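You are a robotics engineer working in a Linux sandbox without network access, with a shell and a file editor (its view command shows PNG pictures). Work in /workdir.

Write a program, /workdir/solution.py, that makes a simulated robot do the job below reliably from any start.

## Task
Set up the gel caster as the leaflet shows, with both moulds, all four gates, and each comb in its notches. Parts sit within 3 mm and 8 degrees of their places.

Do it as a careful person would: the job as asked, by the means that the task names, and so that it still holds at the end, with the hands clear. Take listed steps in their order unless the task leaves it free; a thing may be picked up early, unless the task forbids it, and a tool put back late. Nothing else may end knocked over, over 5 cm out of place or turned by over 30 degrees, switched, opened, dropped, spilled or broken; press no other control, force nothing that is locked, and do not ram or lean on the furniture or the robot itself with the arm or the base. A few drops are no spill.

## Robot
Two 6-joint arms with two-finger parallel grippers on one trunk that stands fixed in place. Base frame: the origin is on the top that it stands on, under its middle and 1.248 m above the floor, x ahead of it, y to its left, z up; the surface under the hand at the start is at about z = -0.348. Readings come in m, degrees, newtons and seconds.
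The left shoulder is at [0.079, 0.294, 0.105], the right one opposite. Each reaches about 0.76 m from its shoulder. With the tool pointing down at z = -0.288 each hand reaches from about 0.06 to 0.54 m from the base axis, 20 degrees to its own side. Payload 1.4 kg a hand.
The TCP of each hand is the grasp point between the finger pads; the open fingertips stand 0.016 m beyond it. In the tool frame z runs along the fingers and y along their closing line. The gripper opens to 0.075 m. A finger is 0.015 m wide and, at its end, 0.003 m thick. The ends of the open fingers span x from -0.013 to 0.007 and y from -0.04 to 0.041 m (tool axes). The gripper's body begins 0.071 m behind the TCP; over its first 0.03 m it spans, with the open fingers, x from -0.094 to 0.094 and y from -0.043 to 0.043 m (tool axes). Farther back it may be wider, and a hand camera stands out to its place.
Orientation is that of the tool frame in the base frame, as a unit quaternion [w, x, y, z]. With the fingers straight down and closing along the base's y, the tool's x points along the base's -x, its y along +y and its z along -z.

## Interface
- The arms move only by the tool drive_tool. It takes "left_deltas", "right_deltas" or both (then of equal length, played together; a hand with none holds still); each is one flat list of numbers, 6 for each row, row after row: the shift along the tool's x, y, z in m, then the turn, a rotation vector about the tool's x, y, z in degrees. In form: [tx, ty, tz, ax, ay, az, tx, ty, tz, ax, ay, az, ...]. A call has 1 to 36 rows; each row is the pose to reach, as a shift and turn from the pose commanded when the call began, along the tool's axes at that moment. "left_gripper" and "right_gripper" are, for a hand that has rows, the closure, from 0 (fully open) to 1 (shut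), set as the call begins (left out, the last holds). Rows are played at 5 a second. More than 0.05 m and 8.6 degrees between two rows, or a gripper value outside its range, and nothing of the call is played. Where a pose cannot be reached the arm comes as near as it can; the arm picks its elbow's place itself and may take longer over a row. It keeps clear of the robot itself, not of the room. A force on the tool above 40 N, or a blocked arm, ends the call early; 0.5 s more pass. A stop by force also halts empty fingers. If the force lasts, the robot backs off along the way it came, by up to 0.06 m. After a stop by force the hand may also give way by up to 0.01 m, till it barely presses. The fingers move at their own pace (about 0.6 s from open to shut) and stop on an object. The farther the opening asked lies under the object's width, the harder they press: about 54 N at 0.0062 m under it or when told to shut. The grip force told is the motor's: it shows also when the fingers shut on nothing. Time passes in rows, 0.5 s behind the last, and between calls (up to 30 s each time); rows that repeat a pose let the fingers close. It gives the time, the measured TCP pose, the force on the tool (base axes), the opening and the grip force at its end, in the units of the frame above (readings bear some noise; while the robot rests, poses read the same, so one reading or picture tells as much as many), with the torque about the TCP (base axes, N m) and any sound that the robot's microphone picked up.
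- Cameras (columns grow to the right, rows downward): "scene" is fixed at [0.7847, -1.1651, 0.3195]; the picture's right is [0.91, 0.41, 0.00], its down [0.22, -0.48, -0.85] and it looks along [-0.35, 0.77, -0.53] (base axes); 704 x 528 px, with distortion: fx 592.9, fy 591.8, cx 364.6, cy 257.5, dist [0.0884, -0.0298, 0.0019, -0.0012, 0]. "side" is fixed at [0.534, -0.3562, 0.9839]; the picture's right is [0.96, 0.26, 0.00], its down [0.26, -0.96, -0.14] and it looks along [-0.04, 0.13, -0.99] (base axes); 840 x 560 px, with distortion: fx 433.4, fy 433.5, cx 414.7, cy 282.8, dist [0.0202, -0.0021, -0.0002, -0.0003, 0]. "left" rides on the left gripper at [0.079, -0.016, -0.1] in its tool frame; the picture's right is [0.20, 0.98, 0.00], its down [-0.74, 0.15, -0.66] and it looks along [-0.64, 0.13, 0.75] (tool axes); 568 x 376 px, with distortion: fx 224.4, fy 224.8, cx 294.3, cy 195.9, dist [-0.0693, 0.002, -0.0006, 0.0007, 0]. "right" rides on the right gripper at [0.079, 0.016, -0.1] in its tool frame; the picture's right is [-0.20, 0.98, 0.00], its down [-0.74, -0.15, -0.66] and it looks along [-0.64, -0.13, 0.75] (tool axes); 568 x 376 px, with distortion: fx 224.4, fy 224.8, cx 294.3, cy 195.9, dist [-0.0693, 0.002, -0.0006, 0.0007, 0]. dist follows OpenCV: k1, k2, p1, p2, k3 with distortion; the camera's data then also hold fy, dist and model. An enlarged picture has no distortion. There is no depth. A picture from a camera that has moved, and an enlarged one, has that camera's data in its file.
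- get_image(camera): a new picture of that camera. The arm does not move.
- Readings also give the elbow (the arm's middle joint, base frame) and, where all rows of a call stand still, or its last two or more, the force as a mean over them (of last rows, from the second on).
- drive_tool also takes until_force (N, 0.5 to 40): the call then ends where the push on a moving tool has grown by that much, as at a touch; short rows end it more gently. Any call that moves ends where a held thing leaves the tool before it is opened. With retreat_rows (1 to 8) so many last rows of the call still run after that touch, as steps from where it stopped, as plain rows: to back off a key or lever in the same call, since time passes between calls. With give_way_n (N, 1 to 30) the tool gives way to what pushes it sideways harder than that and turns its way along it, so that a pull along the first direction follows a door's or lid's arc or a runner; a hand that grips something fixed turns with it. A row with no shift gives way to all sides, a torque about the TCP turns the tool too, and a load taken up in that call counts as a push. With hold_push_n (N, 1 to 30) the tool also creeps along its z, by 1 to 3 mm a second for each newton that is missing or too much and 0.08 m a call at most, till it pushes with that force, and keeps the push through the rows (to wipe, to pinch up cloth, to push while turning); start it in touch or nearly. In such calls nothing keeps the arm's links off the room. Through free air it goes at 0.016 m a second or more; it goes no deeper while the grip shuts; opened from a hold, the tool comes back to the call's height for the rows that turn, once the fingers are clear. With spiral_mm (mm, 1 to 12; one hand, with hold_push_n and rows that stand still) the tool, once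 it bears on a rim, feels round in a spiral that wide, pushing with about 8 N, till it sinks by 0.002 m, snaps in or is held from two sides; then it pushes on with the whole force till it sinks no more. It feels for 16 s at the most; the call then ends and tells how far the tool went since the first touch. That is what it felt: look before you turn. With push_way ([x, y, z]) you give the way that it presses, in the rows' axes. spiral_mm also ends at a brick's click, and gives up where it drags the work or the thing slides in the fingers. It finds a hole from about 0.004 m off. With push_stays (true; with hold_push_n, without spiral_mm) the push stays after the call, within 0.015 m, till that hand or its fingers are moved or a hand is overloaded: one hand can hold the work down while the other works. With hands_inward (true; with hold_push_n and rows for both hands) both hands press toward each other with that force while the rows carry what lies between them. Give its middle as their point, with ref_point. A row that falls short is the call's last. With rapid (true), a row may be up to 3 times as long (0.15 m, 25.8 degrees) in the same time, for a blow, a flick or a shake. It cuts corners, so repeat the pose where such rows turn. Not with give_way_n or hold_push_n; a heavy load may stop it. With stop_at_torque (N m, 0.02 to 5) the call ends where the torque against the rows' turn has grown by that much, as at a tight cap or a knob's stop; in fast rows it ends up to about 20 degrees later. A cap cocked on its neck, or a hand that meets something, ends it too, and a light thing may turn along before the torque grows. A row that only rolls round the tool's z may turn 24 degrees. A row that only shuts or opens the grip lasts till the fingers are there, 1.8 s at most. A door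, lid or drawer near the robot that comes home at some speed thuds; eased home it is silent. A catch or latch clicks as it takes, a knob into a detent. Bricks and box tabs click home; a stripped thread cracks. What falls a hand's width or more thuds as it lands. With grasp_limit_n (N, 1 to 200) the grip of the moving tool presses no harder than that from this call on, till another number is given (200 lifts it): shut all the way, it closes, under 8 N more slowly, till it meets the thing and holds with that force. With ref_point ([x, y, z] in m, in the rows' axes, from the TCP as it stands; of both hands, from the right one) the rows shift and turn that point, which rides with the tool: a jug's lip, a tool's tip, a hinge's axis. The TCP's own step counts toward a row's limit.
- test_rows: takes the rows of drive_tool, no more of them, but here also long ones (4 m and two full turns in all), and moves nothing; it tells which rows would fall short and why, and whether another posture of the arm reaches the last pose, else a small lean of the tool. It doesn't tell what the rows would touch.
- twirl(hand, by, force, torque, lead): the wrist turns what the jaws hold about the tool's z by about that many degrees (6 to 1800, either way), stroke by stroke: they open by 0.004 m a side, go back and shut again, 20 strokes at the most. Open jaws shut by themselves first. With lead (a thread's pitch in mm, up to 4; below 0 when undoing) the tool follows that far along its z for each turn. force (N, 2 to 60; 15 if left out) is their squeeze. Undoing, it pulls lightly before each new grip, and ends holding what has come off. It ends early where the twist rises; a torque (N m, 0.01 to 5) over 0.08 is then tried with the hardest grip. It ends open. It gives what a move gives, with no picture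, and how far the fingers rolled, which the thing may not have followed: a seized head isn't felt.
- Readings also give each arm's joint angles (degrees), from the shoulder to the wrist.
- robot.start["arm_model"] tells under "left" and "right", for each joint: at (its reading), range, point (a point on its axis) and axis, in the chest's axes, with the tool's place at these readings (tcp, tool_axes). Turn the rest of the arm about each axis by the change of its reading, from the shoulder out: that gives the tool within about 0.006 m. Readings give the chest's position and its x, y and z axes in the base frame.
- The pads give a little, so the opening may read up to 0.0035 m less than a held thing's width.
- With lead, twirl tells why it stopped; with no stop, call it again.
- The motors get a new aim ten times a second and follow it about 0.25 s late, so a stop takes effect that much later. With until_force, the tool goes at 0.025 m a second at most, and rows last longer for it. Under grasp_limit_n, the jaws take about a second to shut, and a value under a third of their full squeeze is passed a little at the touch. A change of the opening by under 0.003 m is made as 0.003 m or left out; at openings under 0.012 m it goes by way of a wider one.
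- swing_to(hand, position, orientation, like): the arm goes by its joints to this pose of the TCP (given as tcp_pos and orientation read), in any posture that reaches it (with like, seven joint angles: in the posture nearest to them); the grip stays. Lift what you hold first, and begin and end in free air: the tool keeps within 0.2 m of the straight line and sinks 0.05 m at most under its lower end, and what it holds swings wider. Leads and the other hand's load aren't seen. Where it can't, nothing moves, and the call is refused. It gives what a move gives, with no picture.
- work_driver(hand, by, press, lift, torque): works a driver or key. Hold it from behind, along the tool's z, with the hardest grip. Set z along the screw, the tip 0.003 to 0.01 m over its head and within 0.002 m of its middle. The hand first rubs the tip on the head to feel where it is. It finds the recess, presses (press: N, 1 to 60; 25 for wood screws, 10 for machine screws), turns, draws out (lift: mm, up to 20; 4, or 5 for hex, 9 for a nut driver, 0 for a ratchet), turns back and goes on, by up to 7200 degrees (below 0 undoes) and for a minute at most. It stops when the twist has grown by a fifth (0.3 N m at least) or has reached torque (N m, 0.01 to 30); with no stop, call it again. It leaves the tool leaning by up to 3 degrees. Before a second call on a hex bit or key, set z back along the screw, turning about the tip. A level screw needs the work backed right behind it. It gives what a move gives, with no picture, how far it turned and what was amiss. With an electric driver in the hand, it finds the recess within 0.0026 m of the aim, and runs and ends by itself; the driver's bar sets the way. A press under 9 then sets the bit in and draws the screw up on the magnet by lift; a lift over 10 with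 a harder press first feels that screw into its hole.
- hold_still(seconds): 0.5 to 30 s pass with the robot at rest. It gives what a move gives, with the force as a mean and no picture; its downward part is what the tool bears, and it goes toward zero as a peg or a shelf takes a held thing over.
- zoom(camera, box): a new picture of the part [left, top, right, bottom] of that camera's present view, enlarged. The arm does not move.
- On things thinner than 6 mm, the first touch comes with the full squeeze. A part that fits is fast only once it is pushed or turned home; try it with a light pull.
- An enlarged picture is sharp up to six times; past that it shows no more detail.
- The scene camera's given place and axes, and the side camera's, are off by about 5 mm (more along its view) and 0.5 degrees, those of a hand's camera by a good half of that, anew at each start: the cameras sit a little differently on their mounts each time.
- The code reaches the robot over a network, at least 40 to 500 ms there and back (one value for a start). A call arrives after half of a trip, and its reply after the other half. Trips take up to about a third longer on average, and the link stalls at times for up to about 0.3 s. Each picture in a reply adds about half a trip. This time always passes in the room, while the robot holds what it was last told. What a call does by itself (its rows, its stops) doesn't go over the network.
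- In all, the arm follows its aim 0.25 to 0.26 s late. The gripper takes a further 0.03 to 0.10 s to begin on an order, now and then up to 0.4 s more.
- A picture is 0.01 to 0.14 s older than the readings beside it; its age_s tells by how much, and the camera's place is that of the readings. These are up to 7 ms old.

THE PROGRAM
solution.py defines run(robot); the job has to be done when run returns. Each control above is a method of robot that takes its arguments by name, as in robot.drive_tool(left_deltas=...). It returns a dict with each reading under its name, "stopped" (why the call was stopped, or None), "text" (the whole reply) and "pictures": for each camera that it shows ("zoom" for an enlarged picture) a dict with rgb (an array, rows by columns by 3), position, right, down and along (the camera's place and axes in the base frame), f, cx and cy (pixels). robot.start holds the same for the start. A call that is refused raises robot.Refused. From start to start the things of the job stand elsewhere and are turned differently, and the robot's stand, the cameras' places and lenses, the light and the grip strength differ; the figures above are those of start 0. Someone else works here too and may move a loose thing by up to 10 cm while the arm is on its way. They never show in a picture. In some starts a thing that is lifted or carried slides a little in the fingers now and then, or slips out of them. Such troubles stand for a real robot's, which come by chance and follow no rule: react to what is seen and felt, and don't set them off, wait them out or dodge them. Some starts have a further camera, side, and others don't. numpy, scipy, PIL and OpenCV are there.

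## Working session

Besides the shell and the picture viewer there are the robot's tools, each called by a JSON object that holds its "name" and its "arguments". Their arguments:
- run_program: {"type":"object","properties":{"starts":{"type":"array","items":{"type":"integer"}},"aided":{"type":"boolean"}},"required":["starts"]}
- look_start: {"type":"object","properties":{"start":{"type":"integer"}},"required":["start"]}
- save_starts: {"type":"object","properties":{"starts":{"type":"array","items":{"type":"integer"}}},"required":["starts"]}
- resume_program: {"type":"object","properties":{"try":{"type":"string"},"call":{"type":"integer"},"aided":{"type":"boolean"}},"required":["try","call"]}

Start 0 reads:
time_s: 0.0
left_tcp_pos: [0.343, 0.194, 0.1204]
left_orientation: [0.002, 0.005, 1.0, -0.004]
left_contact_force: [-0.7, 0.7, -0.1]
left_wrist_torque: [-0.01, 0.02, -0.01]
left_grip_width: 0.075
left_grip_force: 0.1
left_joint angles: [17.8, 15.4, 0.0, 88.1, 76.1, 89.6, 17.3]
left_elbow: [0.1459, 0.272, 0.36]
right_tcp_pos: [0.3164, -0.1037, 0.1202]
right_orientation: [0.0, -0.006, 1.0, 0.004]
right_contact_force: [-0.5, -0.7, 0.2]
right_wrist_torque: [0.0, 0.0, 0.0]
right_grip_width: 0.075
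right_grip_force: 0.1
right_joint angles: [33.0, 19.0, 0.0, 83.5, 77.3, 89.6, 32.3]
right_elbow: [0.1488, -0.2419, 0.3548]
chest position: [-0.0, 0.0, 0.1051]
chest axes: [[1.0, 0.0, 0.0], [0.0, 1.0, 0.0], [0.0, 0.0, 1.0]]
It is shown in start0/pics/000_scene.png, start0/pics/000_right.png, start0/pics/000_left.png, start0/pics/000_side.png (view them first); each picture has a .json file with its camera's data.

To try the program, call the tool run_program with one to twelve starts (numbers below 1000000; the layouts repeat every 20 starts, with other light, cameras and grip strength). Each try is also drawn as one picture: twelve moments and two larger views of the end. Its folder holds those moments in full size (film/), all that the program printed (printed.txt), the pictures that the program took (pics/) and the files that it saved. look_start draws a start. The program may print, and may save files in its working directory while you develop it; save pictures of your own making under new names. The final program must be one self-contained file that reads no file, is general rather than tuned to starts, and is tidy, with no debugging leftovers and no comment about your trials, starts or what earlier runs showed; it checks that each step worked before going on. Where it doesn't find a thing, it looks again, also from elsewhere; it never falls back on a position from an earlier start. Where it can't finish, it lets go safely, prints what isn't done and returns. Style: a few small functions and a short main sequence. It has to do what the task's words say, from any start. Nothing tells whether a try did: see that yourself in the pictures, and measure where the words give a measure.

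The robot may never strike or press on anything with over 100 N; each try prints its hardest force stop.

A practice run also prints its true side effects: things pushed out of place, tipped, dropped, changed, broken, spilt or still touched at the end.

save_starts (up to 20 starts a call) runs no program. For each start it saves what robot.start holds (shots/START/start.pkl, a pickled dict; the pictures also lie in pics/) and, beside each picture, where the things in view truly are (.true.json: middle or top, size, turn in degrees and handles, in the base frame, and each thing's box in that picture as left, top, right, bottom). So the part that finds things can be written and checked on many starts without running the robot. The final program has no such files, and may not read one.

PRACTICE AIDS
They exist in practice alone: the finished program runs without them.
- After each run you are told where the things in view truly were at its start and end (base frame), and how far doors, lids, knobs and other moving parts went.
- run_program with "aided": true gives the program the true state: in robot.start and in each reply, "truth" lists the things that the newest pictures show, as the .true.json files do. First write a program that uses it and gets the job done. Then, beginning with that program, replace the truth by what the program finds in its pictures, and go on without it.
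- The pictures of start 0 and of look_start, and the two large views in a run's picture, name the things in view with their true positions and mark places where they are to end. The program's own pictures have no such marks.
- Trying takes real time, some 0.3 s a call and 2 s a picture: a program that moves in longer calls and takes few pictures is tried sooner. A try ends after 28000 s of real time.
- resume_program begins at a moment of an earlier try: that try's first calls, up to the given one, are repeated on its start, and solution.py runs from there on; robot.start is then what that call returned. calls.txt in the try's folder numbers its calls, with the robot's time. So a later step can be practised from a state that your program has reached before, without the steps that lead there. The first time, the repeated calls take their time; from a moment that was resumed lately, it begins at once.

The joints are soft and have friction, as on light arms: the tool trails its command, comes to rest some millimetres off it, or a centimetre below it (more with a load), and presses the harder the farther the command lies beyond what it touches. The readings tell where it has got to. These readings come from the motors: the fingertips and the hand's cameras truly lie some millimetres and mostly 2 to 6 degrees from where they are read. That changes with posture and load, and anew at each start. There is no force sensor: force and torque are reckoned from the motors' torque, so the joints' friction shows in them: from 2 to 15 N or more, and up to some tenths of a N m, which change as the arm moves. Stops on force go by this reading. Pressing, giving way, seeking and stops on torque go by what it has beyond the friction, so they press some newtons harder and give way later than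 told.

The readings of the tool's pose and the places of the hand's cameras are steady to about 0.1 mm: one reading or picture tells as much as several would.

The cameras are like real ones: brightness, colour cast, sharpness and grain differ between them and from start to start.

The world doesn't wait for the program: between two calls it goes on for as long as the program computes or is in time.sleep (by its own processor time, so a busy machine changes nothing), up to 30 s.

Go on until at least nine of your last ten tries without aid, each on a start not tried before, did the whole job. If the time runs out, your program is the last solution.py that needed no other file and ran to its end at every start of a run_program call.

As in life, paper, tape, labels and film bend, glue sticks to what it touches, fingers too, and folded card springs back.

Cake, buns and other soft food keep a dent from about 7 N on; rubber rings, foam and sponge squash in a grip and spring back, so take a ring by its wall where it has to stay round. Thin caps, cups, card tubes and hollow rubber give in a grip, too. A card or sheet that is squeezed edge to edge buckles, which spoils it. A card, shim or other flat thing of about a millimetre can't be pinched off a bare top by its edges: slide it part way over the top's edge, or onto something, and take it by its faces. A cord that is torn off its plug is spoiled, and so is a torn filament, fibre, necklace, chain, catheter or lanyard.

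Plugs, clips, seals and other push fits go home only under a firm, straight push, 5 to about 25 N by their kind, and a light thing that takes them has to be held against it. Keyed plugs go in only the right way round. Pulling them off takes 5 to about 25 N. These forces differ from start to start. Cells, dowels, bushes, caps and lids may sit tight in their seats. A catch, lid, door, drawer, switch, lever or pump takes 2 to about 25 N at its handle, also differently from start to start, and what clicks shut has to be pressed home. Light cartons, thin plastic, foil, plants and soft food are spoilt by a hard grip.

```bash
cd /workdir; ls -laR . | head -50; cat start0/pics/*.json; nproc; free -g
```

```text
.:
total 16
drwxr-xr-x  4 agent agent 4096 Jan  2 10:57 .
drwxr-xr-x 22 root  root  4096 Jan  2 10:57 ..
drwxr-xr-x  2 agent agent 4096 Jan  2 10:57 pics
drwxr-xr-x  3 agent agent 4096 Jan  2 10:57 start0

./pics:
total 8
drwxr-xr-x 2 agent agent 4096 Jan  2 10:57 .
drwxr-xr-x 4 agent agent 4096 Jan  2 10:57 ..

./start0:
total 12
drwxr-xr-x 3 agent agent 4096 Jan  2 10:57 .
drwxr-xr-x 4 agent agent 4096 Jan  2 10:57 ..
drwxr-xr-x 2 agent agent 4096 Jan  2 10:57 pics

./start0/pics:
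total 1648
drwxr-xr-x 2 agent agent   4096 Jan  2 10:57 .
drwxr-xr-x 3 agent agent   4096 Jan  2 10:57 ..
-rw-r--r-- 1 agent agent    272 Jan  1  1970 000_left.json
-rw-r--r-- 1 agent agent 271865 Jan  1  1970 000_left.png
-rw-r--r-- 1 agent agent    277 Jan  1  1970 000_right.json
-rw-r--r-- 1 agent agent 284908 Jan  1  1970 000_right.png
-rw-r--r-- 1 agent agent    276 Jan  1  1970 000_scene.json
-rw-r--r-- 1 agent agent 516216 Jan  1  1970 000_scene.png
-rw-r--r-- 1 agent agent    275 Jan  1  1970 000_side.json
-rw-r--r-- 1 agent agent 578823 Jan  1  1970 000_side.png
{"position": [0.264, 0.1802, 0.22], "right": [-0.193, 0.9812, -0.0088], "down": [0.7373, 0.151, 0.6584], "along": [0.6474, 0.1206, -0.7526], "f": 224.4, "cx": 294.3, "cy": 195.9, "fy": 224.8, "dist": [-0.0693, 0.002, -0.0006, 0.0007, 0], "model": "radial", "age_s": 0.034}{"position": [0.2375, -0.089, 0.2197], "right": [0.1914, 0.9815, 0.0095], "down": [0.7406, -0.1507, 0.6548], "along": [0.6441, -0.1183, -0.7557], "f": 224.4, "cx": 294.3, "cy": 195.9, "fy": 224.8, "dist": [-0.0693, 0.002, -0.0006, 0.0007, 0], "model": "radial", "age_s": 0.045}{"position": [0.7847, -1.1651, 0.3195], "right": [0.9112, 0.412, 0.0], "down": [0.2169, -0.4797, -0.8502], "along": [-0.3503, 0.7747, -0.5265], "f": 592.9, "cx": 364.6, "cy": 257.5, "fy": 591.8, "dist": [0.0884, -0.0298, 0.0019, -0.0012, 0], "model": "radial", "age_s": 0.102}{"position": [0.534, -0.3562, 0.9839], "right": [0.965, 0.2622, 0.0], "down": [0.2598, -0.956, -0.1361], "along": [-0.0357, 0.1313, -0.9907], "f": 433.4, "cx": 414.7, "cy": 282.8, "fy": 433.5, "dist": [0.0202, -0.0021, -0.0002, -0.0003, 0], "model": "radial", "age_s": 0.105}2
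               total        used        free      shared  buff/cache   available
Mem:               3           0           3           0           0           3
Swap:              0           0           0
```

View /workdir/start0/pics/000_scene.png

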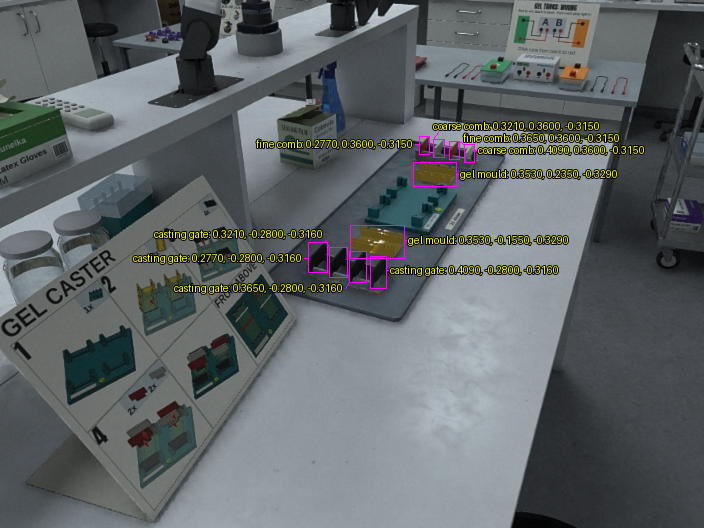

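View /workdir/start0/pics/000_right.png

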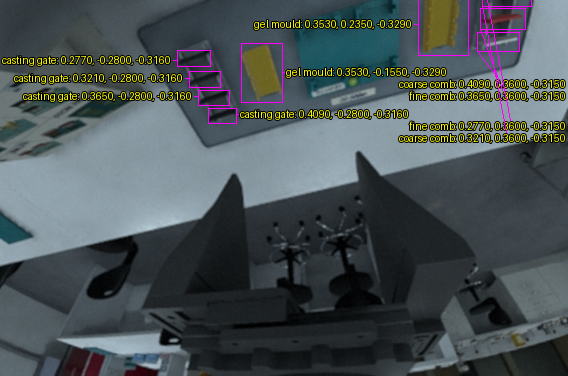

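View /workdir/start0/pics/000_left.png

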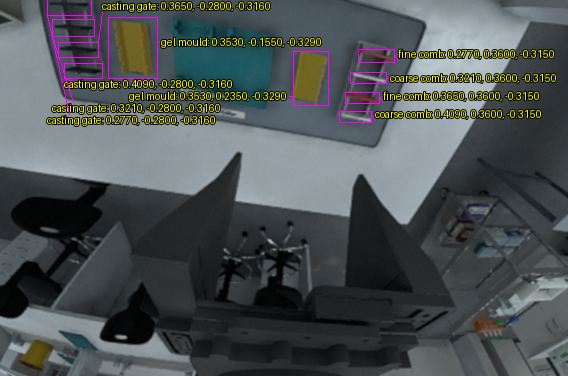

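View /workdir/start0/pics/000_side.png

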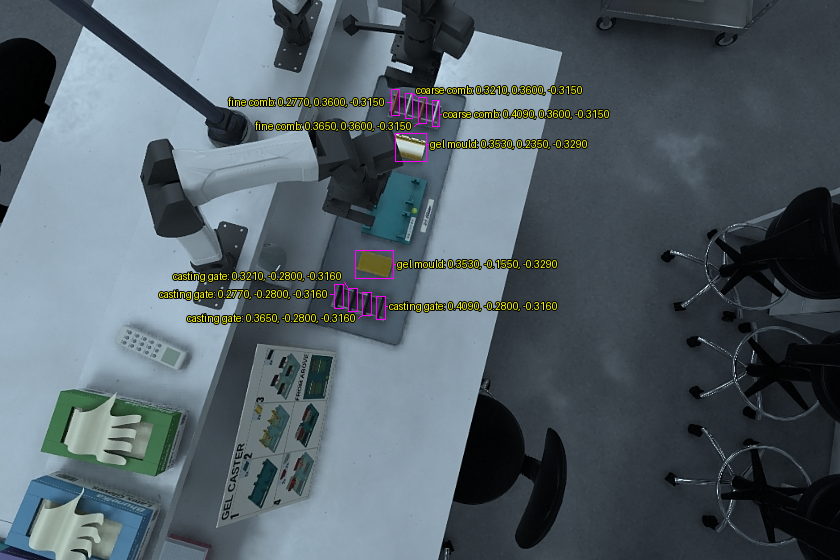

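{"name": "save_starts", "arguments": {"starts": [0,1,2,3,4,5,6,7,8,9,10,11,12,13,14,15,16,17,18,19]}}

```text
shots/0: start.pkl, pics/000_scene.true.json, pics/000_right.true.json, pics/000_left.true.json, pics/000_side.true.json
shots/1: start.pkl, pics/000_scene.true.json, pics/000_right.true.json, pics/000_left.true.json, pics/000_side.true.json
shots/2: start.pkl, pics/000_scene.true.json, pics/000_right.true.json, pics/000_left.true.json, pics/000_side.true.json
shots/3: start.pkl, pics/000_scene.true.json, pics/000_right.true.json, pics/000_left.true.json, pics/000_side.true.json
shots/4: start.pkl, pics/000_scene.true.json, pics/000_right.true.json, pics/000_left.true.json, pics/000_side.true.json
shots/5: start.pkl, pics/000_scene.true.json, pics/000_right.true.json, pics/000_left.true.json, pics/000_side.true.json
shots/6: start.pkl, pics/000_scene.true.json, pics/000_right.true.json, pics/000_left.true.json, pics/000_side.true.json
shots/7: start.pkl, pics/000_scene.true.json, pics/000_right.true.json, pics/000_left.true.json, pics/000_side.true.json
shots/8: start.pkl, pics/000_scene.true.json, pics/000_right.true.json, pics/000_left.true.json, pics/000_side.true.json
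shots/9: start.pkl, pics/000_scene.true.json, pics/000_right.true.json, pics/000_left.true.json, pics/000_side.true.json
shots/10: start.pkl, pics/000_scene.true.json, pics/000_right.true.json, pics/000_left.true.json, pics/000_side.true.json
shots/11: start.pkl, pics/000_scene.true.json, pics/000_right.true.json, pics/000_left.true.json, pics/000_side.true.json
shots/12: start.pkl, pics/000_scene.true.json, pics/000_right.true.json, pics/000_left.true.json, pics/000_side.true.json
shots/13: start.pkl, pics/000_scene.true.json, pics/000_right.true.json, pics/000_left.true.json, pics/000_side.true.json
shots/14: start.pkl, pics/000_scene.true.json, pics/000_right.true.json, pics/000_left.true.json, pics/000_side.true.json
shots/15: start.pkl, pics/000_scene.true.json, pics/000_right.true.json, pics/000_left.true.json, pics/000_side.true.json
shots/16: start.pkl, pics/000_scene.true.json, pics/000_right.true.json, pics/000_left.true.json, pics/000_side.true.json
shots/17: start.pkl, pics/000_scene.true.json, pics/000_right.true.json, pics/000_left.true.json, pics/000_side.true.json
shots/18: start.pkl, pics/000_scene.true.json, pics/000_right.true.json, pics/000_left.true.json, pics/000_side.true.json
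shots/19: start.pkl, pics/000_scene.true.json, pics/000_right.true.json, pics/000_left.true.json, pics/000_side.true.json
```

```bash
cd /workdir; ls shots/0 shots/0/pics; cat shots/0/pics/000_scene.true.json; echo; python3 -c "
import pickle
d=pickle.load(open('shots/0/start.pkl','rb'))
for k,v in d.items():
    if k=='pictures':
        for c,p in v.items(): print(c,{a:(b if a!='rgb' else b.shape) for a,b in p.items()})
    else: print(k,repr(v))
"; python3 -V; pip list 2>/dev/null
```

```text
shots/0:
pics
start.pkl

shots/0/pics:
000_left.json
000_left.png
000_left.true.json
000_right.json
000_right.png
000_right.true.json
000_scene.json
000_scene.png
000_scene.true.json
000_side.json
000_side.png
000_side.true.json
{"time_s": 0.0, "things": [{"name": "gel mould", "centre": [0.353, -0.155, -0.329], "size": [0.058, 0.1, 0.03], "yaw": 90.0, "tilt": 0, "foot_top_z": [-0.344, -0.314], "box": [350, 225, 404, 258]}, {"name": "casting gate", "centre": [0.409, -0.28, -0.316], "size": [0.068, 0.005, 0.034], "yaw": 90.0, "tilt": 0, "foot_top_z": [-0.333, -0.299], "box": [370, 256, 386, 288]}, {"name": "coarse comb", "centre": [0.409, 0.36, -0.315], "size": [0.074, 0.005, 0.045], "yaw": 90.0, "tilt": 0, "foot_top_z": [-0.338, -0.293], "box": [464, 144, 474, 162]}, {"name": "casting gate", "centre": [0.365, -0.28, -0.316], "size": [0.068, 0.005, 0.034], "yaw": 90.0, "tilt": 0, "foot_top_z": [-0.333, -0.299], "box": [349, 251, 366, 282]}, {"name": "fine comb", "centre": [0.365, 0.36, -0.315], "size": [0.074, 0.005, 0.045], "yaw": 90.0, "tilt": 0, "foot_top_z": [-0.338, -0.293], "box": [449, 141, 459, 159]}, {"name": "gel mould", "centre": [0.353, 0.235, -0.329], "size": [0.058, 0.1, 0.03], "yaw": 90.0, "tilt": 0, "foot_top_z": [-0.344, -0.314], "box": [413, 162, 456, 186]}, {"name":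 "casting gate", "centre": [0.321, -0.28, -0.316], "size": [0.068, 0.005, 0.034], "yaw": 90.0, "tilt": 0, "foot_top_z": [-0.333, -0.299], "box": [329, 247, 347, 277]}, {"name": "fine comb", "centre": [0.277, 0.36, -0.315], "size": [0.074, 0.005, 0.045], "yaw": 90.0, "tilt": 0, "foot_top_z": [-0.338, -0.293], "box": [419, 136, 429, 154]}, {"name": "casting gate", "centre": [0.277, -0.28, -0.316], "size": [0.068, 0.005, 0.034], "yaw": 90.0, "tilt": 0, "foot_top_z": [-0.333, -0.299], "box": [308, 242, 327, 272]}, {"name": "coarse comb", "centre": [0.321, 0.36, -0.315], "size": [0.074, 0.005, 0.045], "yaw": 90.0, "tilt": 0, "foot_top_z": [-0.338, -0.293], "box": [433, 139, 444, 157]}]}
stopped None
text 'time_s: 0.0\nleft_tcp_pos: [0.343, 0.194, 0.1204]\nleft_orientation: [0.002, 0.005, 1.0, -0.004]\nleft_contact_force: [-0.7, 0.7, -0.1]\nleft_wrist_torque: [-0.01, 0.02, -0.01]\nleft_grip_width: 0.075\nleft_grip_force: 0.1\nleft_joint angles: [17.8, 15.4, 0.0, 88.1, 76.1, 89.6, 17.3]\nleft_elbow: [0.1459, 0.272, 0.36]\nright_tcp_pos: [0.3164, -0.1037, 0.1202]\nright_orientation: [0.0, -0.006, 1.0, 0.004]\nright_contact_force: [-0.5, -0.7, 0.2]\nright_wrist_torque: [0.0, 0.0, 0.0]\nright_grip_width: 0.075\nright_grip_force: 0.1\nright_joint angles: [33.0, 19.0, 0.0, 83.5, 77.3, 89.6, 32.3]\nright_elbow: [0.1488, -0.2419, 0.3548]\nchest position: [-0.0, 0.0, 0.1051]\nchest axes: [[1.0, 0.0, 0.0], [0.0, 1.0, 0.0], [0.0, 0.0, 1.0]]'
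time_s 0.0
left_tcp_pos [0.343, 0.194, 0.1204]
left_orientation [0.002, 0.005, 1.0, -0.004]
left_contact_force [-0.7, 0.7, -0.1]
left_wrist_torque [-0.01, 0.02, -0.01]
left_grip_width 0.075
left_grip_force 0.1
left_joint angles [17.8, 15.4, 0.0, 88.1, 76.1, 89.6, 17.3]
left_elbow [0.1459, 0.272, 0.36]
right_tcp_pos [0.3164, -0.1037, 0.1202]
right_orientation [0.0, -0.006, 1.0, 0.004]
right_contact_force [-0.5, -0.7, 0.2]
right_wrist_torque [0.0, 0.0, 0.0]
right_grip_width 0.075
right_grip_force 0.1
right_joint angles [33.0, 19.0, 0.0, 83.5, 77.3, 89.6, 32.3]
right_elbow [0.1488, -0.2419, 0.3548]
chest position [-0.0, 0.0, 0.1051]
chest axes [[1.0, 0.0, 0.0], [0.0, 1.0, 0.0], [0.0, 0.0, 1.0]]
scene {'position': array([ 0.7847, -1.1651,  0.3195]), 'right': array([0.9112, 0.412 , 0.    ]), 'down': array([ 0.2169, -0.4797, -0.8502]), 'along': array([-0.3503,  0.7747, -0.5265]), 'f': 592.9, 'cx': 364.6, 'cy': 257.5, 'fy': 591.8, 'dist': array([ 0.0884, -0.0298,  0.0019, -0.0012,  0.    ]), 'model': 'radial', 'age_s': 0.102, 'rgb': (528, 704, 3)}
right {'position': array([ 0.2375, -0.089 ,  0.2197]), 'right': array([0.1914, 0.9815, 0.0095]), 'down': array([ 0.7406, -0.1507,  0.6548]), 'along': array([ 0.6441, -0.1183, -0.7557]), 'f': 224.4, 'cx': 294.3, 'cy': 195.9, 'fy': 224.8, 'dist': array([-0.0693,  0.002 , -0.0006,  0.0007,  0.    ]), 'model': 'radial', 'age_s': 0.045, 'rgb': (376, 568, 3)}
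left {'position': array([0.264 , 0.1802, 0.22  ]), 'right': array([-0.193 ,  0.9812, -0.0088]), 'down': array([0.7373, 0.151 , 0.6584]), 'along': array([ 0.6474,  0.1206, -0.7526]), 'f': 224.4, 'cx': 294.3, 'cy': 195.9, 'fy': 224.8, 'dist': array([-0.0693,  0.002 , -0.0006,  0.0007,  0.    ]), 'model': 'radial', 'age_s': 0.034, 'rgb': (376, 568, 3)}
side {'position': array([ 0.534 , -0.3562,  0.9839]), 'right': array([0.965 , 0.2622, 0.    ]), 'down': array([ 0.2598, -0.956 , -0.1361]), 'along': array([-0.0357,  0.1313, -0.9907]), 'f': 433.4, 'cx': 414.7, 'cy': 282.8, 'fy': 433.5, 'dist': array([ 0.0202, -0.0021, -0.0002, -0.0003,  0.    ]), 'model': 'radial', 'age_s': 0.105, 'rgb': (560, 840, 3)}
arm_model {'left': {'at': [17.83, 15.38, 0.0, 88.1, 76.14, 89.59, 17.26], 'range': [[-148.0, 173.0], [-88.0, 118.0], [0.0, 0.0], [2.0, 175.0], [-88.0, 88.0], [2.0, 178.0], [-118.0, 118.0]], 'point': [[0.06, 0.3, -0.0409], [0.079, 0.2939, 0.0], [0.079, 0.2939, 0.0], [0.1457, 0.2724, 0.2546], [0.3858, 0.1952, 0.2559], [0.4239, 0.1829, 0.1821], [0.3864, 0.1947, 0.1466]], 'axis': [[0.0, 0.0, -1.0], [0.3063, 0.9519, 0.0], [0.0, 0.0, 0.0], [0.3063, 0.9519, 0.0], [0.3063, 0.9519, 0.0], [0.9519, -0.3063, 0.0068], [-0.0043, 0.0089, 1.0]], 'slides': [False, False, False, False, False, False, False], 'tcp': [0.343, 0.194, 0.0154], 'tool_axes': [[-0.9999, 0.0101, -0.0043], [0.0101, 0.9999, -0.0089], [0.0043, -0.0089, -1.0]]}, 'right': {'at': [33.01, 18.98, 0.0, 83.49, 77.27, 89.57, 32.34], 'range': [[-148.0, 173.0], [-88.0, 118.0], [0.0, 0.0], [2.0, 175.0], [-88.0, 88.0], [2.0, 178.0], [-118.0, 118.0]], 'point': [[0.06, -0.3, -0.0409], [0.0768, -0.2891, 0.0], [0.0768, -0.2891, 0.0], [0.1487, -0.2423, 0.2497], [0.3602, -0.1049, 0.2554], [0.3936, -0.0832, 0.1816], [0.3605, -0.1044, 0.1461]],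 'axis': [[0.0, 0.0, 1.0], [-0.5448, 0.8386, 0.0], [0.0, 0.0, 0.0], [-0.5448, 0.8386, 0.0], [-0.5448, 0.8386, 0.0], [-0.8386, -0.5448, -0.0046], [-0.0003, 0.0089, -1.0]], 'slides': [False, False, False, False, False, False, False], 'tcp': [0.3165, -0.1038, 0.0151], 'tool_axes': [[-0.9999, -0.0117, 0.0002], [-0.0117, 0.9999, 0.0089], [-0.0003, 0.0089, -1.0]]}}
Python 3.13.15
```

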